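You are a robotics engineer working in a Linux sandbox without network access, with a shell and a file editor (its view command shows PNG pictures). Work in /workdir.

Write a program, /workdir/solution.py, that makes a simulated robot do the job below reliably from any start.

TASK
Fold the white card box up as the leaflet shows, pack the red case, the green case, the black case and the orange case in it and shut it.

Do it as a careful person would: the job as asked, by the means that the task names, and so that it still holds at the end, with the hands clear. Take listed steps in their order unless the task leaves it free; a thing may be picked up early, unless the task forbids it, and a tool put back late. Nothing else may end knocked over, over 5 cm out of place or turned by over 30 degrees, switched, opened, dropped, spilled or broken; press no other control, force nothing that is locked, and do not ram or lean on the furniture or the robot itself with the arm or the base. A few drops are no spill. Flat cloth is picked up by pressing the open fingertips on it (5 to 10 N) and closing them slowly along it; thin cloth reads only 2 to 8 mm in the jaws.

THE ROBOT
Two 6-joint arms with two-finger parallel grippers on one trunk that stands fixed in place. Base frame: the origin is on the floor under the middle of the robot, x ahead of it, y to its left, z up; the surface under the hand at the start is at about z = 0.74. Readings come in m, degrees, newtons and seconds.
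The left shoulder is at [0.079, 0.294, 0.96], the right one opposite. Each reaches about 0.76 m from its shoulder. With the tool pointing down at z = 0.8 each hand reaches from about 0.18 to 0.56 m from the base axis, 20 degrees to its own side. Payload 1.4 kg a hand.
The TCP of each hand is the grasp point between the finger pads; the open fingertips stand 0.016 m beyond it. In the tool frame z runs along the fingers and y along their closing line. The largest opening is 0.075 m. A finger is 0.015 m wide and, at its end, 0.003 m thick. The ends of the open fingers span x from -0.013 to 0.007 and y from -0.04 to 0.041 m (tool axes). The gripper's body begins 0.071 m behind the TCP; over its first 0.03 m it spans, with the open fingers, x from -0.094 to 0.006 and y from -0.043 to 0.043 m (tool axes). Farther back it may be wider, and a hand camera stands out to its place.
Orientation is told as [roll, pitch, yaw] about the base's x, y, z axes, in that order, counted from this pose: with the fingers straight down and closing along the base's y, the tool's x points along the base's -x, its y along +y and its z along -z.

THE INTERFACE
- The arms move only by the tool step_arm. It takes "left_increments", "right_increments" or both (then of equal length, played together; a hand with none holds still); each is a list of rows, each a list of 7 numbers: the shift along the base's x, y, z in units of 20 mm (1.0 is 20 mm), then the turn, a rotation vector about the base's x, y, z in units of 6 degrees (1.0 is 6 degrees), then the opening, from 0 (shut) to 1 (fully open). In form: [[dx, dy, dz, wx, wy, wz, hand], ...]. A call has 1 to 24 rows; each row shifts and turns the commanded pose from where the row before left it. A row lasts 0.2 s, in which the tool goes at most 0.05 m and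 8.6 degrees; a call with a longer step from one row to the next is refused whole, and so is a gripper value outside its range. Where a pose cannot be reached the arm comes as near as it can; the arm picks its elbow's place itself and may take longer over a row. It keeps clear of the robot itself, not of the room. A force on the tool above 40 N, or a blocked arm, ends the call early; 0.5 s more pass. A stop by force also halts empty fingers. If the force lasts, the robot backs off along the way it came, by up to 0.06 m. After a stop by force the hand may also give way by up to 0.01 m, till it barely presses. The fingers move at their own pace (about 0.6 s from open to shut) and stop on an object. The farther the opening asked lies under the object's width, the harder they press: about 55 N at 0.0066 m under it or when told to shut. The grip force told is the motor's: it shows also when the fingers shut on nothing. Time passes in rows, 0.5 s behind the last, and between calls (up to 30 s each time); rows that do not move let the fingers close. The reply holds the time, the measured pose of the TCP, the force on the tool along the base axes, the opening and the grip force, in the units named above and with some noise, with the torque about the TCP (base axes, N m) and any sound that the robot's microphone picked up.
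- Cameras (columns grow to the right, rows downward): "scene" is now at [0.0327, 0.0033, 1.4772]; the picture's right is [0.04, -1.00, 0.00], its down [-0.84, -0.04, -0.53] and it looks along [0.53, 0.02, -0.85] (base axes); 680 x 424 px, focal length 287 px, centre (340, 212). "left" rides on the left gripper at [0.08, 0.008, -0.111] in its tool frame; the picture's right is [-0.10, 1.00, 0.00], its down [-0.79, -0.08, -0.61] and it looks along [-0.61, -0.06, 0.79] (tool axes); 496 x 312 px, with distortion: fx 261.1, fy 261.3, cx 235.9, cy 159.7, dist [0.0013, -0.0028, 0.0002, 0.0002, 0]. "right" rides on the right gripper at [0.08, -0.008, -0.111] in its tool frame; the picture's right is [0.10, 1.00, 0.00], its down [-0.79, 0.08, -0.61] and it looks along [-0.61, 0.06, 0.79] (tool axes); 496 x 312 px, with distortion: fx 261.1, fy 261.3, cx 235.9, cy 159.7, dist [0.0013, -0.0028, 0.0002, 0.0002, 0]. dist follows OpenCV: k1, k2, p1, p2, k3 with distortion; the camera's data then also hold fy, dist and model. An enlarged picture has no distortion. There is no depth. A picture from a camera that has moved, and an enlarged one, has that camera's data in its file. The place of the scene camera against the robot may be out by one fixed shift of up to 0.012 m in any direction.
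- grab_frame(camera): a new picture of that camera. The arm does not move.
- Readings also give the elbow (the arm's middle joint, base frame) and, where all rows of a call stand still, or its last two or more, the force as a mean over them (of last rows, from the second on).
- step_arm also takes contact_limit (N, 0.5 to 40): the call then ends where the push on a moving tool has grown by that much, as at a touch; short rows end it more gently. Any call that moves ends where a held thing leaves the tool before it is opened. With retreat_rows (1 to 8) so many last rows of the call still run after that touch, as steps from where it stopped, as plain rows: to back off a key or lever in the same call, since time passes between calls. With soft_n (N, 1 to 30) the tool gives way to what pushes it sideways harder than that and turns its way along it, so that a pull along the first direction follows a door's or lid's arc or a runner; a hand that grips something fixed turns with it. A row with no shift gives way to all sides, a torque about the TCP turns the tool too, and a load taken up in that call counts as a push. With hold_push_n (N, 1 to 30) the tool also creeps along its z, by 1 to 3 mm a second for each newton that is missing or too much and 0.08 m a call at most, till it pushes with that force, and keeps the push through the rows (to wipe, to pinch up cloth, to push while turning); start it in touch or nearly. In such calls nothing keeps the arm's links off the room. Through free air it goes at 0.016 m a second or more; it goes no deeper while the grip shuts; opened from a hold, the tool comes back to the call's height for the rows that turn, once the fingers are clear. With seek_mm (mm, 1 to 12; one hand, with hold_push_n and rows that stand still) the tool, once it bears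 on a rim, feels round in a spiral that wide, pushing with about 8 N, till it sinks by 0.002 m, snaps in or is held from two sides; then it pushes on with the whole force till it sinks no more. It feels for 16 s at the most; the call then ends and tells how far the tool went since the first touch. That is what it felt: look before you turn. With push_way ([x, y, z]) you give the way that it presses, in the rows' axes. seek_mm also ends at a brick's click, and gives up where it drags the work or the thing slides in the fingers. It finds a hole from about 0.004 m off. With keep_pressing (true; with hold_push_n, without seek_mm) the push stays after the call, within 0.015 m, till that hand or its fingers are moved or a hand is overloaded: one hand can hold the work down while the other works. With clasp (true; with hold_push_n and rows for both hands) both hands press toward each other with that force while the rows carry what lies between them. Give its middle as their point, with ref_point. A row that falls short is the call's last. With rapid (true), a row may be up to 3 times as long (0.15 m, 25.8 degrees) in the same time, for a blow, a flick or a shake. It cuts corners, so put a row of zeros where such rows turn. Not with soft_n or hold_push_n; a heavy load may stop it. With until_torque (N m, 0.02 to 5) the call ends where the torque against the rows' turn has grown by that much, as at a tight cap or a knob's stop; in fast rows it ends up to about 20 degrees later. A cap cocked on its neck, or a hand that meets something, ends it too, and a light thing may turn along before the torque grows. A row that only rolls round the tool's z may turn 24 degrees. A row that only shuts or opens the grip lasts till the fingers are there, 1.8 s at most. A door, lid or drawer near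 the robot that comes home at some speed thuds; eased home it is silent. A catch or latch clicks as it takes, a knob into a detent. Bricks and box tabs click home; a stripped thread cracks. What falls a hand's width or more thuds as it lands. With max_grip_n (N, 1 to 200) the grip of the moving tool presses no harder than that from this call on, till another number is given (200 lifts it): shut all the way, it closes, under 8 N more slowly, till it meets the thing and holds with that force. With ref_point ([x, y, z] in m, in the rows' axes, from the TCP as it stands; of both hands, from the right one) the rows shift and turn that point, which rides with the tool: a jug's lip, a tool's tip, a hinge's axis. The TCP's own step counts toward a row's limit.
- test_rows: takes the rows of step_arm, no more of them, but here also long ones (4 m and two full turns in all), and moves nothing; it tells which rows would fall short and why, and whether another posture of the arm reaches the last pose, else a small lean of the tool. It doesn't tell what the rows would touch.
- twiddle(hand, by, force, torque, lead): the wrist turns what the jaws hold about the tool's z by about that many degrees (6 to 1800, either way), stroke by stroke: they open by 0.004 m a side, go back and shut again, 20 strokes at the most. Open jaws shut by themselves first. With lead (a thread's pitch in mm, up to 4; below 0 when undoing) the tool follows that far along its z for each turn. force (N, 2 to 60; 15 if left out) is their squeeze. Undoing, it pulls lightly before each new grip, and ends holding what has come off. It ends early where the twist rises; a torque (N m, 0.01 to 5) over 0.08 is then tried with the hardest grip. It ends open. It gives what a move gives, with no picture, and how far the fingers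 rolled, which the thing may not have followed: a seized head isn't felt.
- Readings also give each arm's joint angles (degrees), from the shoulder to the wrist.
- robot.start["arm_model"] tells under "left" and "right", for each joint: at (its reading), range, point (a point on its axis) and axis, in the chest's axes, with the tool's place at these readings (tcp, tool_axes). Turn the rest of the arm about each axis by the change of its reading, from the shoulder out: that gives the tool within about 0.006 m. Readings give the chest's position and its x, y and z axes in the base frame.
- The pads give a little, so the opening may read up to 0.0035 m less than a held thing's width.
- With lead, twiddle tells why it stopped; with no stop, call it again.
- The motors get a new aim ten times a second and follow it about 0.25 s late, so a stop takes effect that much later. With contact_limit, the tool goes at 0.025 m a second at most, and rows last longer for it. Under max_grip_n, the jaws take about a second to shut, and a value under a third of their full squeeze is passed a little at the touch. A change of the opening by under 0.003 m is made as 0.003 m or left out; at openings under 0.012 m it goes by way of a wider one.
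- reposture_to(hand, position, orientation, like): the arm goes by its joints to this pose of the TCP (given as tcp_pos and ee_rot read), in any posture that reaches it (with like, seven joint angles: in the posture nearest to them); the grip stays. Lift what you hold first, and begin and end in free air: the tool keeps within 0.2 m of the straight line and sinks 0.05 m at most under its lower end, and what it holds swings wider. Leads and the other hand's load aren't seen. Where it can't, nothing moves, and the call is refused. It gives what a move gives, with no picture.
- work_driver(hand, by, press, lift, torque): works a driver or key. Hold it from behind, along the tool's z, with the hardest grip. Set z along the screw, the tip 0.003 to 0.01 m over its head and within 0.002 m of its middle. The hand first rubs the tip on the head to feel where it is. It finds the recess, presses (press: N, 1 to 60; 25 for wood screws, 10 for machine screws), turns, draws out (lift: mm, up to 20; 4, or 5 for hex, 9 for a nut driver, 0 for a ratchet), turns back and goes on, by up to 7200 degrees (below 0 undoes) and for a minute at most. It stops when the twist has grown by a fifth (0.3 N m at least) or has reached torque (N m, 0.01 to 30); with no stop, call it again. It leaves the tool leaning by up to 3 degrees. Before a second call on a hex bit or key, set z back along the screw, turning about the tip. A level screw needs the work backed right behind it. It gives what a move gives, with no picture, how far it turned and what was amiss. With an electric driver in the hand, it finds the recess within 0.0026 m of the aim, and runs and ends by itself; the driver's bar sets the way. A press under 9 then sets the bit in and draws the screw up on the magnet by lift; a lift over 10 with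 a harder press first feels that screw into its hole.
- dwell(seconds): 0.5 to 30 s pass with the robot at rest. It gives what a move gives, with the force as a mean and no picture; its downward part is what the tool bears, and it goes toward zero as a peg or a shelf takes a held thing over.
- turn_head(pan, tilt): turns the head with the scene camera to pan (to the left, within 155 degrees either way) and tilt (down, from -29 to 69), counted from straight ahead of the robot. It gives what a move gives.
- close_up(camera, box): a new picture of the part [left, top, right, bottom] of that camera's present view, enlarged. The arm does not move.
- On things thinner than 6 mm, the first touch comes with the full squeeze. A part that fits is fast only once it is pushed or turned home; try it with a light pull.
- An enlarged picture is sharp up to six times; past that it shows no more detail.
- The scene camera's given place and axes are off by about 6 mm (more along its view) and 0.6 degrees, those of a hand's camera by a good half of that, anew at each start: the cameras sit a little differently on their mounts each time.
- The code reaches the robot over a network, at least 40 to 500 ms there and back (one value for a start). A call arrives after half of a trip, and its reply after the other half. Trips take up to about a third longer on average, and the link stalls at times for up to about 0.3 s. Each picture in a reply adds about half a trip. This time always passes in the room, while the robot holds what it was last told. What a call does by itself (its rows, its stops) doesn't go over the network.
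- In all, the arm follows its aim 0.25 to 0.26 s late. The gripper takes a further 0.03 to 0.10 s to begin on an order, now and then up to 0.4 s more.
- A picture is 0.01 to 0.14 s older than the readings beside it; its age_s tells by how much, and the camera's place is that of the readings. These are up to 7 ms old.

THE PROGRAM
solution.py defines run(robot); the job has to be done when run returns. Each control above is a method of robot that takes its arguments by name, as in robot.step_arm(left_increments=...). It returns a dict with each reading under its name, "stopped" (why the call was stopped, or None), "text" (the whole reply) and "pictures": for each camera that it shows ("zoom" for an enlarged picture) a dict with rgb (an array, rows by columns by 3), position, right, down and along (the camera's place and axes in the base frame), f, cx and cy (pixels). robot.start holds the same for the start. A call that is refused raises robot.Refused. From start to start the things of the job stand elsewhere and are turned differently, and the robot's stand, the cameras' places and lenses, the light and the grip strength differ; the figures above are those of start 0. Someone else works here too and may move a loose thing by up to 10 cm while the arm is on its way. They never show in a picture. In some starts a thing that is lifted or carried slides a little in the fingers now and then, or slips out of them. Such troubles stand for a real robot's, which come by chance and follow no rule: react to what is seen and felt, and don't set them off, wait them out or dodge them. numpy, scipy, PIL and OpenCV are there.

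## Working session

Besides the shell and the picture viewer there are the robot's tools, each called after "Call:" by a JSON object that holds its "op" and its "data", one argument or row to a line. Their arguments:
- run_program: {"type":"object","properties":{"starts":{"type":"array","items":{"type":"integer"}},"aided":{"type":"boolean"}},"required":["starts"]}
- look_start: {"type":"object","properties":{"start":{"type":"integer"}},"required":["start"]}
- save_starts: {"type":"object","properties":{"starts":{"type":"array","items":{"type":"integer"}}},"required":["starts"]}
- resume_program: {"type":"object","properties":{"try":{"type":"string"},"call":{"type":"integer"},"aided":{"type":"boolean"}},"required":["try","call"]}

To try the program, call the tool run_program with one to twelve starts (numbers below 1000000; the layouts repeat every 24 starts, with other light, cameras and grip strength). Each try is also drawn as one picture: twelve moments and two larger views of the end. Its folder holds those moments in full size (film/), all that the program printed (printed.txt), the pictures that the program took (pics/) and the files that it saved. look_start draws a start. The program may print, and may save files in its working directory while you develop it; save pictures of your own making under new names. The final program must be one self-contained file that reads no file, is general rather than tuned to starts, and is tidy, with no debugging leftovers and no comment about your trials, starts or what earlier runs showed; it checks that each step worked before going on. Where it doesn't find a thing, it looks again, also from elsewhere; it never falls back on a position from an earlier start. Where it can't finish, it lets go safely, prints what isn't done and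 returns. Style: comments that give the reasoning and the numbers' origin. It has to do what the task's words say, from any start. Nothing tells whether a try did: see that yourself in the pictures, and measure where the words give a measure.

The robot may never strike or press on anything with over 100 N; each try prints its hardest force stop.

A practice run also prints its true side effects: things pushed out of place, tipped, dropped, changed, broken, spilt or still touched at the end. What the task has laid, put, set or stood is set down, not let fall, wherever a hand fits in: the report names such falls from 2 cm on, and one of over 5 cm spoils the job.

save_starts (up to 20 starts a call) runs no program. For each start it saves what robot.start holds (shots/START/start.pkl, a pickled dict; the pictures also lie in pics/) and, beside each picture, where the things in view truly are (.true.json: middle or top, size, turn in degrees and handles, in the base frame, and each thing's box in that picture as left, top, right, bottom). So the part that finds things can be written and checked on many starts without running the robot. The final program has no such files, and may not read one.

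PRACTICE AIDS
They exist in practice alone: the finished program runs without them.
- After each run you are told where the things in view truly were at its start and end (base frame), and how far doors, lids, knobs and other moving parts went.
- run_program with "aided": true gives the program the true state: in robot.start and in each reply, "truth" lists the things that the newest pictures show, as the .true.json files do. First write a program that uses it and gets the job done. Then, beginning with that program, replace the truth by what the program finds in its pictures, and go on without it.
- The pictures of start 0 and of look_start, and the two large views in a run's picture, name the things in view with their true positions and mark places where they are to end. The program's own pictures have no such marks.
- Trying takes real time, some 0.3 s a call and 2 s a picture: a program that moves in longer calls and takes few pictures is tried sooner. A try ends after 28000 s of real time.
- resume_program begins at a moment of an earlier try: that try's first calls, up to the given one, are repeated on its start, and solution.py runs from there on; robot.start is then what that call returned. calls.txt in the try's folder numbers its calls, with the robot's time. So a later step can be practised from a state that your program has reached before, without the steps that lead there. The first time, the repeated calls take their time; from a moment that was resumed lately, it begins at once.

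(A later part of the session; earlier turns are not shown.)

View /workdir/pics/m.png

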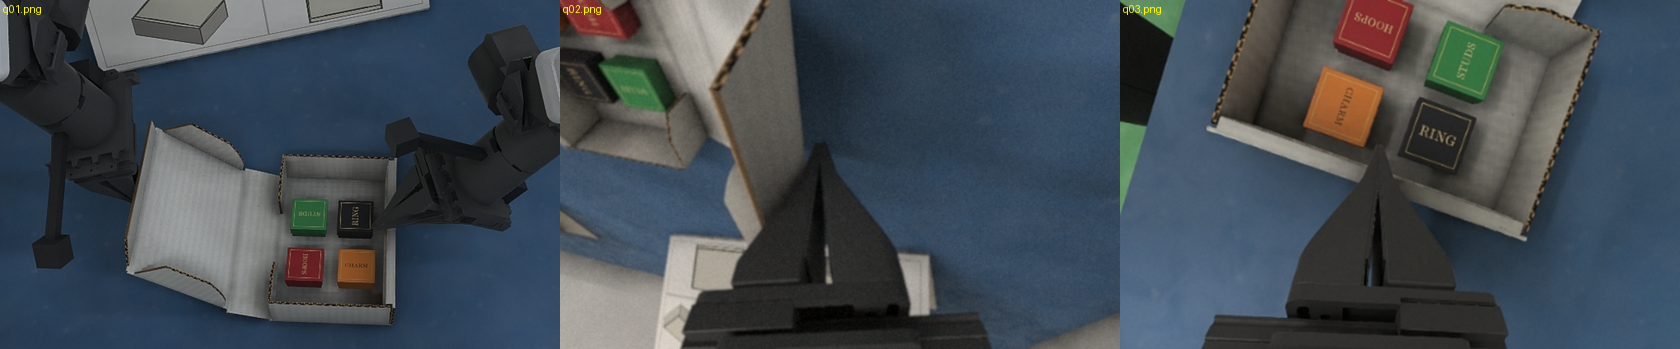

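```bash
cd /workdir && wc -l src/*.py && cat src/l_lid.py
```

```text
   137 src/a_kin.py
   284 src/b_move.py
   191 src/c_see.py
    81 src/d_model.py
   289 src/e_sight.py
   121 src/f_eyes.py
   276 src/g_plan.py
   178 src/h_fold.py
    66 src/i_ears.py
   163 src/k_wall.py
   170 src/l_lid.py
   251 src/m_carry.py
   286 src/n_job.py
     3 src/x0.py
    17 src/x1.py
     6 src/x2.py
    13 src/x3.py
   101 src/z_dev.py
  2633 total


# ---------------------------------------------------------------- the lid

LID, HEIGHT = 0.112, 0.0445     # the lid's length, and the height of its crease on the upright back wall
AJAR = 29                       # degrees: below 19, the flap's edge can't swing over the front wall


class Hinge(Crease):
    """The back wall and the lid as one chain, pushed by the fingers from behind."""

    TILT = 32       # the hand leans back by so much, to stay clear of the rising lid
    REACH = 0.06    # the finger meets the lid near its middle
    SPAN = 0.066    # the opening that puts one fingertip there and the other behind the back wall
    # r and z (mm) and forward push: low at first, so that the back wall's crease yields and not the lid's.
    RISE = [(160, 50, 0), (120, 50, 1), (90, 55, 1.8), (62, 58, 2.2), (45, 80, 2.2), (20, 98, 2.2)]

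    def __init__(self, box, hand, flip, lean):
        super().__init__(box, "back wall", hand, flip, lean)

    def at(self, r, z, push=(0, 0), gap=0.0):
        return super().at(r, z, push, self.TILT, gap)

    def on_flap(self, angle, flap, gap=0.0, lift=0.0, off=0.0):
        """The fingers astride the flap, 18 mm deep less off, with the back wall raised by angle.

        The push is square to the lid: the back wall's crease then has the longer lever and
        yields, while the lid's own only flexes by some 9 degrees.
        """
        slopes = rad(np.cumsum([angle, min(angle, 9) * (lift > 0), flap]))
        r, z = np.array([np.cos(slopes), np.sin(slopes)]) @ [0.043, LID, 0.017 + off]
        push = lift * np.array([-np.sin(slopes[1]), np.cos(slopes[1])])
        way = Crease.at(self, r, z + CARD / 2, push, 90 - deg(slopes[2]), 0.0)
        way.p, way.gap = self.site(r, self.along, z + CARD / 2), gap
        return way

    def on_lid(self, slope, gap=0.0):
        """The leading fingertip on the lid, slope degrees open; the other one trails by gap."""
        c, s = np.cos(rad(slope)), np.sin(rad(slope))
        r, z = -self.REACH * c + CARD / 2 * s, HEIGHT + self.REACH * s + CARD / 2 * c
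        push = (-np.interp(slope, [24, 45, 90], [0.9, 1.4, 3.1]), -3 * min(2 * c, 1))
        return self.at(r + gap * np.cos(rad(self.TILT)), z - gap * np.sin(rad(self.TILT)), push, gap)

    def astride(self, slope, push=(0, 0), gap=SPAN):
        """One fingertip on the lid and one behind the back wall, which it touches unless the gap is wider."""
        tilt = max(self.TILT, slope + 10)
        c, s = np.cos(rad(tilt)), np.sin(rad(tilt))
        r = CARD / 2 - self.SPAN * c
        z = HEIGHT + CARD / 2 - r * np.tan(rad(slope))
        return Crease.at(self, r + gap * c, z - gap * s, np.add(push, (0, -3)), tilt, gap)


class Tuck(Crease):
    """The shut fingers on the flap's outer face, from the front."""

    def __init__(self, box, hand, flip, lean, rest):
        super().__init__(box, "front wall", hand, flip, lean)
        self.rest = rest

    def on_flap(self, slope, bend, off=0.0):
        """With the lid slope degrees open and the flap bent by bend; off is a distance from its face.

        The flap's crease yields at 0.17 N m. The push points along the lid as nearly as friction
        allows, so that it doesn't drive the lid down.
        """
        lever, c, s = 0.024, np.cos(rad(bend - slope)), np.sin(rad(bend - slope))
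        r = LID * np.cos(rad(slope)) + lever * c + (CARD / 2 + off) * s - 0.123     # less the floor's length
        z = HEIGHT + LID * np.sin(rad(slope)) - lever * s + (CARD / 2 + off) * c
        force, drag = 0.17 / lever * self.strain(bend), np.tan(rad(np.clip(90 - bend, 0, 20)))
        return self.at(r, z, -force * np.array([s + drag * c, c - drag * s]), 35, 0.0)


class Closer(Roller):
    """One hand brings the lid over from behind; the other holds the box, then tucks the flap in."""

    def tucks(self, hand):
        """Options (score, tool) for the hand that tucks the flap in."""
        options = []
        for flip, lean in product((1, -1), (0, 12, -12)):
            tuck = Tuck(self.box, hand, flip, lean, np.clip(self.angles["flap"], 35, 48))
            margin = min(self.room(hand, [tuck.on_flap(AJAR, tuck.rest), tuck.on_flap(17, 100)]), 0.015)
            options.append((margin * (1 - abs(lean) / 60), tuck))
        return options

    def plan_lid(self):
        """A lid that lies nearly flat has to be lifted by its flap first."""
        flap, tools = self.angles["flap"], []
        points = self.obstacles(PANELS.keys() - {"floor"})
        for hand, flip, lean in product(HANDS, (1, -1), (0, 12, -12)):
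            hinge = Hinge(self.box, hand, flip, lean)
            work = [hinge.at(0.16, 0.05), hinge.on_lid(90), hinge.on_lid(40)]
            if self.angles["back wall"] < 18:
                work[:0] = hinge.on_flap(0, flap, 0.024, 0, 0.03), hinge.on_flap(0, flap), hinge.on_flap(55, flap, 0, 1.3)
            alone = [hinge.astride(AJAR + 2, (-7, 0)), hinge.astride(0, (0, -6))]    # once the other hand has let go
            margin = min(self.room(hand, work + alone, points), 0.015)
            if margin > 0 and max(score for score, _ in self.tucks(other(hand))) > 0:
                tools.append((margin * (1 - abs(lean) / 60), hinge, work))
        return self.team_up(tools, self.paddles)

    def close_lid(self, plan):
        """Push the back wall upright from under the lid, bring the lid over till it is ajar, and tuck the flap in."""
        hinge, back, front = plan.tool, plan.tool.hand, other(plan.tool.hand)
        self.take_hold(plan)
        if self.angles["back wall"] < 18:
            self.lift_lid(hinge)
        self.move({back: [hinge.at(r / 1000, z / 1000, (-push, 0)) for r, z, push in Hinge.RISE]}, step=0.008)
        self.trace(hinge); self.peek('back wall')  #dev
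        self.move({back: [hinge.on_lid(s) for s in (90, 75, 60, 50, 40)] + [hinge.on_lid(40, GAP)]}, step=0.006)
        self.trace(hinge); self.peek('back wall')  #dev
        self.let_go(front)
        self.move({front: self.arm[front].goal.moved(self.box.R @ [-0.06, 0, 0.02])})
        ways = [hinge.on_lid(AJAR + 4, GAP), hinge.astride(AJAR + 3, (-1, 0), GAP), hinge.astride(AJAR + 2, (-1, 0))]
        self.move({back: ways}, step=0.005)
        self.trace(hinge); self.peek('back wall')  #dev
        self.angles.update({"back wall": 90, "lid": 66})
        self.tuck_in(hinge, *best_of(self.tucks(front)))
        self.let_go(back)

    def lift_lid(self, hinge):
        """Lift the lid by its flap, so that it stays high enough for the fingers to get under it."""
        hand, flap = hinge.hand, self.angles["flap"]
        self.move({hand: [hinge.on_flap(0, flap, 0.024, 0, 0.03), hinge.on_flap(0, flap, 0.024)]}, step=0.008)
        self.move({hand: Way(gap=0.0)}, rest=4, max_grip_n=15)
        self.trace(hinge); self.peek('back wall')  #dev
        if self.arm[hand].gap < CARD / 3:
            raise Trouble("the fingers missed the flap")
        ways = [hinge.on_flap(a, flap, 0, 1.3 * min(a / 12, 1)) for a in (4, 9, 16, 24, 34, 44, 55)]
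        self.move({hand: ways}, step=0.008, spin=3.0)
        self.trace(hinge); self.peek('back wall')  #dev
        # From 55 degrees the back wall springs back to 27, where the fingers can open.
        ways = [hinge.on_flap(44, flap, 0, 0.8), hinge.on_flap(27, flap), hinge.on_flap(27, flap, 0.03)]
        self.move({hand: ways}, step=0.008, spin=3.0, rest=1)
        self.move({hand: [hinge.on_flap(27, flap, 0.03, 0, 0.03), hinge.at(0.19, 0.11), hinge.at(0.16, 0.05)]})

    def tuck_in(self, hinge, tuck):
        """Bend the flap past square, so that its edge clears the front wall, and press the lid down."""
        back, front = hinge.hand, tuck.hand
        outward, stiffen, bend = hinge.site.R[:, 0], 0.0, 101

        def backing(way, slope=AJAR + 2):
            """The hand behind the box answers the push on the flap, and keeps its place."""
            nonlocal stiffen
            stiffen -= 0.7 * SOFTEST * self.arm[back].miss() @ outward
            return {back: hinge.astride(slope, (stiffen - max(way.push @ outward, 1), 0))}

        self.fly({front: tuck.on_flap(AJAR, tuck.rest, 0.02)})
        self.crease = tuck  #dev
        self.follow(front, dense([tuck.on_flap(AJAR, a) for a in np.linspace(tuck.rest, bend, 8)], 0.003), backing=backing)
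        self.trace(hinge); self.peek('back wall')  #dev
        # The flap is kept bent while the lid goes down, till its edge is behind the front wall.
        low = tuck.on_flap(17, bend)
        low.push = self.arm[front].goal.push + [0, 0, -1]
        behind = backing(low, 14)[back]
        self.move({front: low, back: [behind, Way(push=behind.push + [0, 0, -4])]}, step=0.003)
        self.trace(tuck); self.trace(hinge); self.peek('back wall')  #dev
        self.move({front: Way(), back: hinge.astride(11, (-1, -3))}, step=0.003)
        self.move({front: low.moved([0, 0, 0.015] - 0.03 * outward)})
        self.trace(hinge); self.peek('back wall')  #dev
        self.move({back: hinge.astride(0, (-1, -5))}, step=0.003)
        self.trace(hinge); self.peek('back wall')  #dev

    def press_lid(self):
        """Press a lid home that stands only a little open."""
        options = [(min(margin, 0.01) / (1 + 100 * cost), hand,
                    [way.moved(0, 0, 0.09), Way(way.p + [0, 0, HEIGHT - CARD / 2], way.R, 0.0, way.push)])
                   for hand in HANDS for margin, cost, way in self.holds(hand, [(-0.02, 0)], 10, NOTHING)]
        hand, ways = self.reach(options)
        self.check_box()
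        self.move({hand: ways[1]}, step=0.004, rest=1)
        self.let_go(hand)
```

```bash
cd /workdir && cat src/m_carry.py src/n_job.py
```

```text
# ---------------------------------------------------------------- moving the box and the cases

# Places for the cases in the box frame: clear of the flap, which comes down behind the front wall.
SLOTS = list(product((0.029, -0.02), (0.03, -0.03)))
GRIP = np.array([0, 0, 0.007])      # the fingers' end on a case: a little below its middle


def riding(frame, grip, lift=0.0, gap=None):
    """The waypoint of a grip that is given in a frame."""
    return Way(frame(grip.p) + [0, 0, lift], frame.R @ grip.R, grip.gap if gap is None else gap, grip.push)


def footprint(angles):
    """Points on the edges of the box's panels and within them, in the box frame."""
    return np.vstack([folded(name, np.vstack([rim, (rim + rim.mean(0)) / 2]), angles) for name, rim in EDGES.items()])


def distances(places, points):
    """How far each place is from the nearest of the points, seen from above."""
    places = np.atleast_2d(places)[:, :2]
    return KDTree(points[:, :2]).query(places)[0] if len(points) else np.ones(len(places))


class Carrier(Closer):
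    """Slides the box to where the hands can work on it, and carries the cases."""

    def clearance(self, place):
        """How far the box would be from other things, from the robot's plate, and from tipping off the table."""
        points = place(extent(self.angles))
        return min(self.around.clearance(points).min(), points[:, 0].min() - 0.15, place.x - self.around.front - 0.03)

    def box_grips(self):
        """Grips (cost, wall, waypoint in the box frame): 22 mm deep on a standing side, or else
        with the open fingertips pressed on the floor, where they hold better than the table does."""
        standing = [name for name in SIDES if self.angles[name] > 55]
        for name, upright, yaw, pitch in product(standing, (False, True), (0, 180), (0, 15, -15, -30)):
            s, lean = side_of(name), 0 if upright else 90 - self.angles[name]
            point = (0, s * (0.0865 + 0.02 * np.sin(rad(lean))), 0.021)
            gap = min(0.045 + 0.06 * np.cos(rad(self.angles[name] + lean)), GAP)    # room for a top that leans out
            R = rot_x(rad(-s * lean)) @ from_angles(0, pitch, yaw)
            yield 1e-4 * abs(pitch) + 0.002 * upright, name, Way(point, R, gap)
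        for yaw, pitch in product(range(0, 360, 45), (0, -20)) if not standing else ():
            yield 1e-4 * abs(pitch), "floor", tool_at([0, 0, CARD], from_angles(0, pitch, yaw), 0.07, push=(0, 0, -12))

    def plan_carry(self, target):
        """Hand, grip and places on the way to target; only a part of the way, if no grip lasts for all of it."""
        least, grips, options = min(0.01, self.clearance(self.box) - 0.003), [], []
        for (cost, wall, grip), hand in product(self.box_grips(), HANDS):
            ways = [riding(self.box, grip.moved(-back * grip.R[:, 2])) for back in (0, 0.03)]
            grips.append((min(self.room(hand, ways, self.obstacles([wall])), 0.012), cost, hand, grip))
        for lead in (1, 2, 0.5):    # shift and turn together, shift first, or turn first
            path = [self.box.toward(target, t ** (1 / lead), t ** lead) for t in np.linspace(0, 1, 13)]
            for margin, cost, hand, grip in grips if min(map(self.clearance, path)) > least else ():
                part = []
                for place in path:
                    room = min(margin, self.room(hand, [riding(place, grip)], self.around.points))
                    if room <= 0:
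                        break
                    margin, part = room, part + [place]
                # Less than half of the way isn't worth a grip.
                options.append((len(part) - 5.5 + margin - cost - 0.001 * (lead != 1), hand, grip, part))
        return best_of(options)

    def carry(self, hand, grip, path):
        self.fly({hand: riding(self.box, grip.moved(-0.03 * grip.R[:, 2]))})
        self.settle([hand])
        self.check_box()
        self.move({hand: riding(self.box, grip).moved(0, 0, 0)}, step=0.008)
        if grip.push.any():
            self.move({hand: [riding(place, grip) for place in path]}, step=0.006, spin=2.0)
            self.let_go(hand)
        else:
            self.move({hand: Way(gap=0.0)}, rest=4, max_grip_n=20)
            if self.arm[hand].gap < CARD / 3:
                raise Trouble("the fingers missed the side wall")
            ways = [riding(place, grip, 0.004, 0.0) for place in path] + [riding(path[-1], grip, 0, 0.0)]
            self.move({hand: ways}, step=0.01, spin=3.0, carrying=True)
            self.move({hand: Way(gap=grip.gap)}, rest=2)
        self.note_box(path[-1])

    def note_box(self, place):
        """The box has a new place, and the packed cases have gone along with it."""
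        for name in filter(self.packed, SHARES):
            case = self.cases[name]
            x, y, _ = place(self.box.local(case.origin))
            self.cases[name] = Case(x, y, case.yaw + place.yaw - self.box.yaw, CARD, case.standing)
        self.box = place

    def in_box(self, case):
        return (abs(self.box.local(case.origin)[:2]) < PANELS["floor"].outline[:, :2].max(0)).all()

    def packed(self, name):
        """Is the case in the box, clear of where the flap (u = -49 mm) and the wings (v = 81 mm) come down?"""
        if name not in self.cases:
            return False
        u, v, _ = self.box.local(self.cases[name].corners).T
        return u.min() > -0.047 and u.max() < 0.061 and abs(v).max() < 0.076

    def unpacked(self):
        """The cases still to be packed, with any that lies so near to an earlier one that it may lean on it."""
        done = []
        for name in filter(self.packed, SHARES):
            if all(np.linalg.norm(self.cases[name].origin - self.cases[earlier].origin) > CASE + 0.003 for earlier in done):
                done.append(name)
        return [name for name in SHARES if name not in done]

    def case_points(self, leave):
        return np.vstack([NOTHING] + [case.rim() for name, case in self.cases.items() if name != leave])

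    def plan_case(self, name, places, yaws):
        """Hand, grip and last waypoint that bring a case to one of the places (cost, point), turned to one of the yaws."""
        points, grips, options = np.vstack([self.obstacles(), self.case_points(name)]), {}, []
        # The fingers turn a case square to themselves, so they may stand askew by 20 degrees.
        # A pitched hand reaches farther, but its camera has a flat view and places the case less surely.
        for hand, quarter, skew, pitch in product(HANDS, range(0, 360, 90), (0, 20, -20), (0, -15, -30, -42, 15)):
            grip = Way(GRIP, from_angles(0, pitch, quarter + skew), 0.07 if skew else 0.06)
            way = riding(self.cases[name], grip)
            # The hand's camera may find the case some millimetres farther off.
            farther = way.moved(0.01, -0.005 * SIDE[hand], 0.02)
            margin = min(self.room(hand, [way, way.moved(0, 0, 0.02)], points), self.room(hand, [farther]), 0.01)
            if margin > 0:
                grips.setdefault((hand, pitch), []).append((margin - 2e-4 * (abs(pitch) + abs(skew)), grip))
        for (hand, pitch), (cost, point), yaw in product(grips, places, yaws):
            end = Way(point + GRIP, from_angles(0, pitch, yaw), 0.05)
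            margin = min(self.room(hand, [end, end.moved(0, 0, 0.04)], points), 0.008)
            for score, grip in grips[hand, pitch] if margin > 0 else ():
                spin = np.linalg.norm(turn_vector(end.R @ riding(self.cases[name], grip).R.T))
                options.append((1 + score + margin - cost - 0.001 * spin, hand, grip, end))
        return best_of(options)

    def watch(self, hand, name, case, within, share):
        """A fresh sight of a case that a hand is closing in on."""
        seen = see_again(self.look(hand), name, case, share) or fit_case(self.look_at(case.corners, 8), name, case)
        log('   seen', name, seen and ((seen.origin - case.origin)[:2] * 1000).round(1))  #dev
        if seen is None or abs(wrap(seen.yaw - case.yaw)) > 0.25 or np.linalg.norm(seen.origin - case.origin) > within:
            raise Trouble(f"the {name} case has been moved")
        return seen

    def pick(self, name, hand, grip):
        """Close in on a case by sight and grip it."""
        share = -1 if self.in_box(self.cases[name]) else 0.3   # from close by, a wall may hide all of it
        case = self.cases.pop(name)
        self.fly({hand: self.drawn_in(hand, riding(case, grip, 0.06))})
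        case = self.watch(hand, name, case, 0.015, max(share, 0.1))
        self.move({hand: riding(case, grip, 0.02)})
        self.settle([hand])
        case = self.watch(hand, name, case, 0.008, share)
        self.move({hand: riding(case, grip)}, step=0.008)
        self.watch(hand, name, case, 0.008, share)
        self.move({hand: Way(gap=0.0)}, rest=4, max_grip_n=20)
        if not (CASE_HEIGHT if case.standing else CASE) - 0.006 < self.arm[hand].gap < CASE + 0.004:
            raise Trouble(f"the fingers missed the {name} case")
        return case

    def move_case(self, name, hand, grip, end):
        """Carry a case no higher than it takes to clear what lies on the way."""
        arm, case = self.arm[hand], self.pick(name, hand, grip)
        height = arm.pose()[0][2] - case.origin[2]      # of the fingers' end above the case's underside
        yaw = np.arctan2(end.R[1, 1], end.R[0, 1]) + np.pi / 2 * (arm.gap > 0.03)
        start, points = arm.goal, np.vstack([self.obstacles(), self.case_points(name)])
        ways = dense([Way(w.p, w.R, 0.0) for w in [start] + self.swing(hand, start, end)], 0.015)
        for way in ways:
            near = points[np.linalg.norm(points[:, :2] - way.p[:2], axis=1) < 0.055]
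            way.p[2] = near[:, 2].max(initial=TABLE + 0.005) + 0.012 + height
        self.move({hand: [self.drawn_in(hand, way) for way in ways]}, step=0.018, carrying=True)
        log('   came', (arm.miss() * 1000).round(), deg(arm.q - arm.q_aim), 'droop', deg(arm.droop))  #dev
        self.settle([hand])

        # The case may sit off the fingers' middle, or have slid there: the hand makes up for that.
        along = np.cross(end.R[:, 1], [0, 0, 1])
        top = arm.pose()[0] + [0, 0, CASE_HEIGHT - height]
        off = 0 if case.standing else off_middle(self.look(hand), name, top, along)
        log('   in hand', round(off * 1000, 1), 'height', round(height * 1000, 1), 'pitch', round(deg(np.arcsin(end.R[2, 0]))), 'miss', (arm.miss() * 1000).round())  #dev
        self.lower(hand, end.p - GRIP, height, -off * along, points)
        self.move({hand: Way(gap=end.gap)}, rest=2)
        self.move({hand: self.drawn_in(hand, arm.goal.moved(0, 0, 0.04))})
        self.cases[name] = Case(*end.p[:2], yaw, end.p[2] - GRIP[2] - TABLE, case.standing)

    def lower(self, hand, place, height, shift, points):
        """Bring a held case down on a place till it bears, with the fingers' end that high above it and shifted.

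        A case that rests too high has met one of the points, and goes down again farther from that.
        """
        arm, down, above = self.arm[hand], place + [0, 0, height], self.arm[hand].goal
        for _ in range(4):
            down = down + shift
            ways = [self.drawn_in(hand, above), self.drawn_in(hand, above.moved(shift)), Way(down), Way(push=(0, 0, -2))]
            self.move({hand: ways}, step=0.006, carrying=True)
            log('   down miss', (arm.miss() * 1000).round(), deg(arm.q - arm.q_aim), arm.way, arm.force)  #dev
            high = arm.miss()[2]
            if high < CASE_HEIGHT / 2:
                return
            away = place + [0, 0, high] - points
            shift = 0.009 * unit(away[np.linalg.norm(away * [1, 1, 2], axis=1).argmin()] * [1, 1, 0])
            above = arm.goal.moved(0, 0, high + 0.006)

    def pack(self, name):
        """Lay a case in a free slot; if no one grip serves for that, bring it within easier reach first."""
        others = np.array([case.origin for other_name, case in self.cases.items() if other_name != name]).reshape(-1, 3)
        points = [self.box(u, v, CARD) for u, v in SLOTS]
        free = [(0.01 * np.linalg.norm(p - self.cases[name].origin), p) for p in points if distances(p, others)[0] > 0.036]
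        try:
            plan = self.plan_case(name, free, deg(self.box.yaw) + np.array([0, 180]))
        except Trouble:
            self.set_aside(name, NOTHING, NOTHING)
        else:
            self.move_case(name, *plan)

    def set_aside(self, name, busy, later):
        """Put a case down within easy reach, clear of the busy points and if possible of those needed later."""
        x, y = np.arange(self.around.front + 0.04, 0.66, 0.015), np.arange(-0.45, 0.45, 0.015)
        grid, others = np.array(list(product(x, y, [TABLE]))), self.case_points(name)
        busy = np.vstack([busy, self.box(footprint(self.angles))])
        clear = np.min([self.around.clearance(grid), distances(grid, busy) - 0.015, distances(grid, others)], axis=0)
        # An upright hand works best 0.26 to 0.46 m from its shoulder.
        reach = np.hypot(grid[:, 0] - 0.06, abs(grid[:, 1]) - 0.3)
        cost = (0.05 * np.linalg.norm(grid - self.cases[name].origin, axis=1) + 0.4 * np.maximum(abs(reach - 0.36) - 0.1, 0)
                - 0.6 * np.minimum(clear, 0.06) - 0.5 * np.minimum(distances(grid, later), 0.065))
        order = [i for i in np.argsort(cost) if clear[i] > 0.04]
        for first in range(0, min(len(order), 240), 24):
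            try:
                plan = self.plan_case(name, [(cost[i], grid[i]) for i in order[first:first + 24:3]], range(0, 360, 45))
            except Trouble:
                continue
            log('  aside', name, plan[0], plan[2].p)  #dev
            return self.move_case(name, *plan)
        self.draw_near(name)

    def draw_near(self, name):
        """A case that can't be gripped where it lies is raked nearer, with the shut fingers laid over its far edge."""
        case, options = self.cases.pop(name), []
        points = np.vstack([self.obstacles(), self.case_points(name)])
        taken = np.vstack([points, self.box(footprint(self.angles))])
        # The flatter the hand, the farther it reaches. Where even that is too short, friction on the top is all there is.
        pitches, rolls, overs = (25, 45, 52, 58), (0, 60, -60, 90, -90, 105, -105), (0.016, 0.011, 0.006, -0.01)
        for hand, pitch, roll, veer, over in product(HANDS, pitches, rolls, (0, 35, -35, 70, -70), overs):
            facing = rot_z(np.arctan2(case.y - 0.3 * SIDE[hand], case.x - 0.06))
            R, pull = facing @ from_angles(0, -pitch, 0) @ rot_z(rad(roll)), facing @ rot_z(rad(veer)) @ [-1, 0, 0]
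            edge = case.corners[:4].mean(0) - pull * CASE / 2 / abs(pull @ case.R).max()
            way = tool_at(edge - over * pull - [0, 0, max(over, 0) / 2], R, push=(0, 0, -3))
            ways = [way.moved(0, 0, 0.03), way, Way(way.p + 0.07 * pull, R, 0.0, way.push + 1.5 * pull)]
< truncated lines 244-254 >
...--------------------------------- the job

# The leaflet's steps, each with the angle at which its panel must rest before the next one works.
FOLDS = {"left side": 62, "right side": 62,
         "left front ear": 66, "right front ear": 66, "left back ear": 85, "right back ear": 85,
         "wall top": 25, "front wall": 80, "right wing": 87, "left wing": 87, "flap": 33}
WALL = ("front wall", "wall top", "inner wall")
# Yaw, pitch, roll and height of the left hand for views of the blank: every wrist joint gets turned.
LOOKS = [(-30, -10, 0, .10), (0, -5, 22, .12), (20, -22, -10, .11), (-45, -25, -15, .13),
         (-85, -10, 0, .11), (-70, -5, 25, .13), (-40, 12, 0, .12)]


class Job(Carrier):
    """Look, do the first step that is still undone, and look again."""

    def __init__(self, robot):
        super().__init__(robot)
        self.calibrated = False
        self.loose = set()      # panels that have been worked on and may stand at any angle
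        self.last = None        # the step whose outcome has yet to be seen

    def views(self):
        """The head's view of the table; then, while something is missing, the hands' views from above it."""
        yield self.overview
        yield self.look("scene")
        for hand in HANDS:
            self.fly({hand: Way((0.33, 0.2 * SIDE[hand], 0.95), from_angles(0, 10, 0), GAP)})
            view = self.look(hand)
            self.park()
            yield view

    def look_at_blank(self, hand):
        """Views of the flat blank from several poses of a hand, and of its fingertips."""
        s, middle, shots, tips = SIDE[hand], self.box(0.03, 0, 0), [], []
        for yaw, pitch, roll, height in LOOKS:
            R = from_angles(s * roll, pitch, s * yaw)
            sight = R @ self.mount[hand][1] @ unit([0, -0.2, 1])
            way = Way(middle + sight * (height + 0.12) / sight[2] - R @ self.mount[hand][0], R, GAP)
            # A pose out of reach is drawn toward the shoulder, and one too near the trunk is moved ahead.
            directions = unit([0.06 - way.p[0], 0.3 * s - way.p[1], 0]), unit([1, 0, 0])
            shifts = [k * 0.02 * direction for k in range(7) for direction in directions]
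            way = next((w for w in map(way.moved, shifts) if self.room(hand, [w], self.obstacles()) > 0.012), None)
            paths = way and self.flight({hand: way}, tries=2)
            if paths:
                self.travel(paths)
                view = fit_camera(self.look(hand), self.box)
                if view:
                    shots.append((hand, self.arm[hand].q, view))
                    found = self.see_fingertips(hand, view, self.box) if len(tips) < 3 else None
                    tips += [] if found is None else [found]
        self.park()
        return shots, tips

    def level_head(self):
        """The blank's size and shape in the picture tell the head camera's true height and tilt."""
        self.scene_error = np.zeros(6)
        box = search_box(self.look("scene"), self.angles)
        view = self.look_at(box(extent(self.angles)), 12)
        fitted = fit_camera(view, Sight(view).fit(box, [self.angles], [])[0])
        if fitted:
            self.scene_error = np.r_[0, 0, fitted.place[2] - view.place[2], turn_vector(fitted.axes @ view.axes.T)]

    def calibrate(self):
        """The blank's known outline serves as a target for all three cameras, and so for both arms."""
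        self.robot.turn_head(pan=0, tilt=60)
        self.walls = table_ends(self.look("scene"))
        self.park()
        self.level_head()
        self.look("scene")
        self.see_box()
        self.around = Surroundings(self.overview, self.box, self.angles, [])
        outline = self.box(extent(self.angles))
        scene = self.look_at(outline, 10)
        (left, left_tips), (right, right_tips) = map(self.look_at_blank, HANDS)
        before, after = fit_camera(scene, self.box), fit_camera(self.look_at(outline, 10), self.box)
        if not (before and after) or abs(after.pixel(outline) - before.pixel(outline)).max() > 2:
            raise Trouble("the blank has been moved")
        if min(len(left), len(right)) < 3:
            raise Trouble("the hands get too few views of the blank")
        self.box = self.solve_calibration(left + right, {"left": left_tips, "right": right_tips}, scene, before, self.box)
        self.walls, self.calibrated = table_ends(self.look("scene")), True

    def guesses(self):
        """The angles as they were, and what the last step may have made of them."""
        changes = []
        if self.last in ("wall top", "front wall", "tabs"):
            stages = (6, 0, 0), (25, 10, 3), (45, 5, 0), (25, 45, 5), (40, 55, 25), (54, 75, 45), (62, 55, 38), (75, 70, 25)
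            sides = dict.fromkeys(SIDES, min(76, *(self.angles[name] for name in SIDES)))   # unlocked, they lean out
            changes = [dict(zip(WALL, stage), **sides) for stage in stages] + [LOCKED]
        elif self.last == "lid":
            stages = (0, 0), (25, 0), (46, 0), (46, 30), (50, 45), (70, 55), (85, 70), (88, 82), (88, 93)
            changes = [{"back wall": wall, "lid": lid, "flap": 85 if wall + lid > 150 else min(self.angles["flap"], 60)}
                       for wall, lid in stages]
        elif self.last in PANELS:
            changes = [{self.last: angle} for angle in range(0, 111, 12)]
        return [self.angles] + [{**self.angles, **change} for change in changes]

    def see_box(self):
        """Fit the box's place and angles to a close view; if it isn't there, search one view after another."""
        guesses, box, views = self.guesses(), self.box, self.views()
        for _ in range(5):
            if box is not None:
                sight = Sight(self.look_at(box(np.vstack([extent(guess) for guess in guesses])), 12))
                box, angles = sight.fit(box, guesses, sorted(self.loose))
                showing, beyond = sight.misfit(box, angles)
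                keep(self, sight.view, box, angles, showing, beyond)  #dev
                if showing < 1.0 and beyond < 4 and sight.view.inside(sight.view.pixel(box(extent(angles))), 0).all():
                    self.note_box(box)
                    self.angles, self.last = angles, None
                    return
            view = next(views, None)
            if view is None:
                break
            box = search_box(view, self.angles if box is None else angles)
        raise Trouble("the box is not to be seen")

    def case_at(self, name, point):
        """A close look at a patch of the case's colour."""
        on_card = distances(point, self.box(footprint(self.angles)))[0] < 0.02 and abs(self.box.local(point)[1]) < 0.08
        flat, standing = (Case(*point[:2], 0, CARD * on_card, way) for way in (False, True))
        view = self.look_at(flat.corners, 12)
        return fit_case(view, name, flat) or fit_case(view, name, standing)

    def see_case(self, name):
        """Confirm a case at its last place, or else search one view after another for its colour."""
        known = self.cases.pop(name, None)
        for view in self.views():
            seen, points = known, search_case(view, name, self.around.front)
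            if known and distances(known.origin, points)[0] > 0.005:
                seen = see_again(self.look_at(known.corners, 12), name, known, 0.65)
            for point in points:
                seen = seen or self.case_at(name, point)
            if seen:
                self.cases[name] = seen
                return
        raise Trouble(f"the {name} case is not to be seen")

    def survey(self):
        """With the hands out of the way, see the box, the cases and all else on the table anew."""
        self.park()
        self.look("scene")
        self.see_box()
        if self.angles["front wall"] > FOLDS["front wall"]:
            self.angles.update(LOCKED)
            self.loose -= LOCKED.keys()
        if self.tries["lid"] == 0:
            for name in SHARES:
                self.see_case(name)
        self.around = Surroundings(self.overview, self.box, self.angles, self.cases.values())

    def undone(self):
        """The steps that are left, in order. After two tries a panel may rest 8 degrees short."""
        if self.angles["back wall"] + self.angles["lid"] >= 175:    # only a lid whose flap is tucked in stays level
            return []
        folds = [name for name, angle in FOLDS.items()
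                 if self.angles[name] < angle - 8 * (self.tries[name] >= 2 and name not in WALL)]
        if "front wall" not in folds and not self.clicked and self.tries["tabs"] < 3:
            folds.insert(0, "tabs")
        return folds * (self.tries["lid"] == 0) + self.unpacked() + ["lid"]

    def methods(self, step):
        """How a step is planned, and how it is done."""
        if step == "wall top":
            return lambda _: self.plan_fold("front wall"), self.kink
        if step in ("front wall", "tabs"):
            return lambda _: self.plan_roll("front wall"), self.seat_tabs if step == "tabs" else self.roll
        if step == "lid":
            return lambda _: self.plan_lid(), self.close_lid
        return (self.plan_ear, self.fold_ear) if "ear" in step else (self.plan_fold, self.fold)

    def stations(self):
        """Where the box is best worked on: lengthwise for sides and ears, then crosswise with its lid to the left."""
        lengthwise = Frame(0.41, 0, 0) if abs(self.box.yaw) < np.pi / 2 else Frame(0.43, 0, np.pi)
        return lengthwise, Frame(np.clip(self.around.front + 0.15, 0.36, 0.42), 0.02, np.pi / 2)

    def places(self, step):
        """Places for the box, the best first. Its present one wins if it is nearly as good."""
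        lengthwise, crosswise = self.stations()
        if step in ("wall top", "front wall", "tabs", "lid"):
            best = crosswise
        elif self.tries["wall top"] == 0 and max(self.angles[name] for name in SIDES) > 55:
            best = lengthwise
        else:
            best = self.box
        shifts = list(product(np.arange(-0.06, 0.13, 0.02), np.arange(-0.09, 0.1, 0.03), rad([0, 12, -12, 25, -25])))
        grid = [Frame(f.x + dx, f.y + dy, f.yaw + spin) for f in (lengthwise, crosswise) for dx, dy, spin in shifts]
        places = [(best.distance(place), place) for place in grid if place.distance(self.box) > 0.015]
        for _, place in sorted(places + [(best.distance(self.box) - 0.035, self.box)], key=lambda option: option[0]):
            if place is self.box or self.clearance(place) > 0.02:
                yield place

    def plan_step(self, step):
        """The step, its plan, and how to bring the box to the place for it (None if it is there)."""
        here = self.box
        steps = [name for name in self.undone() if name in SIDES] if step in SIDES else [step]
        for place in list(self.places(step))[:200]:
            for step in steps:
                self.box, self.wary = place, 0.003 * (place is not here)
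                try:
                    plan = self.methods(step)[0](step)
                    self.box, self.wary = here, 0.0
                    return step, plan, None if place is here else self.plan_carry(place)
                except Trouble:
                    continue
                finally:
                    self.box, self.wary = here, 0.0
        raise Trouble(f"there is no place where the hands get at the {step}")

    def advance(self, step):
        """One action toward a step: clear a case away, slide the box, or do the step itself."""
        if step in SHARES:
            self.tries[step] += 1
            return self.pack(step)
        if step == "lid" and self.angles["back wall"] + self.angles["lid"] > 158:     # the flap is in, but not home
            self.tries[step] += 1
            self.last = step
            return self.press_lid()
        step, plan, carry = self.plan_step(step)
        low = [w.p + s * w.R[:, 1] * w.gap / 2 for w in plan.work for s in (-1, 0, 1)]
        low = np.array([p for p in low if p[2] < TABLE + 0.022]).reshape(-1, 3)
        swept = np.vstack([place(footprint(self.angles)) for place in (carry[2] if carry else [self.box])])
        for name, case in self.cases.items():
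            # A case's corners lie 27 mm from its middle.
            to_fingers, to_box = distances(case.origin, low)[0], distances(case.origin, swept)[0]
            in_the_way = to_fingers < 0.048 or to_box < (0.04 if carry else 0.018)
            if in_the_way and not (self.packed(name) and self.angles["front wall"] == 90):
                later = np.vstack([place(footprint({}) * 1.2) for place in self.stations()[bool(self.tries["wall top"]):]])
                return self.set_aside(name, np.vstack([low, swept]), later)
        if carry:
            log('  carry', carry[0], carry[2][-1], len(carry[2]))  #dev
            return self.carry(*carry)
        self.tries[step] += 1
        self.last = step
        self.loose |= set(WALL if step in WALL + ("tabs",) else ("back wall", "lid") if step == "lid" else [step])
        self.methods(step)[1](plan)

    def recover(self):
        """Stop pushing, set down what is held, open the fingers unless they are empty, and draw back."""
        for hand, arm in self.arm.items():
            if arm.goal.p[2] > TABLE + 0.17:
                continue
            moves = [(Way(*arm.pose(), 0 if arm.laden else arm.goal.gap), {})]
            if arm.laden:
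                moves.append((Way([*arm.pose()[0][:2], TABLE + 0.008]), {"contact_limit": 6}))
            for way, options in moves + [(Way(gap=GAP * (arm.gap > CARD / 3)), {"rest": 2})]:
                with suppress(Trouble):
                    self.move({hand: way}, step=0.006, **options)
            with suppress(Trouble):
                self.move({hand: arm.goal.moved(-0.02 * arm.goal.R[:, 2] + [0, 0, 0.01])}, step=0.006)

    def work(self):
        """Step by step, till all is done. The 16 steps and the moves between them come to about 25 actions."""
        troubles = 0
        for _ in range(90):
            try:
                if not self.calibrated:
                    self.calibrate()
                self.survey()
                steps = self.undone()
                report(self, steps)  #dev
                if not steps:
                    return
                if self.tries[steps[0]] >= 8:
                    break
                self.advance(steps[0])
            except Trouble as trouble:
                troubles += 1
                if troubles > 15:
                    raise
                print("Trying again:", trouble)
                self.recover()
        raise Trouble("more tries bring no progress")


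def run(robot):
    job = Job(robot)
    try:
        job.work()
        print("The box is folded, packed and shut.")
    except (Trouble, robot.Refused) as trouble:
        print(f"Giving up: {trouble}. Not done: {', '.join(job.undone())}.")
        job.recover()
        with suppress(Trouble):
            job.park()
```

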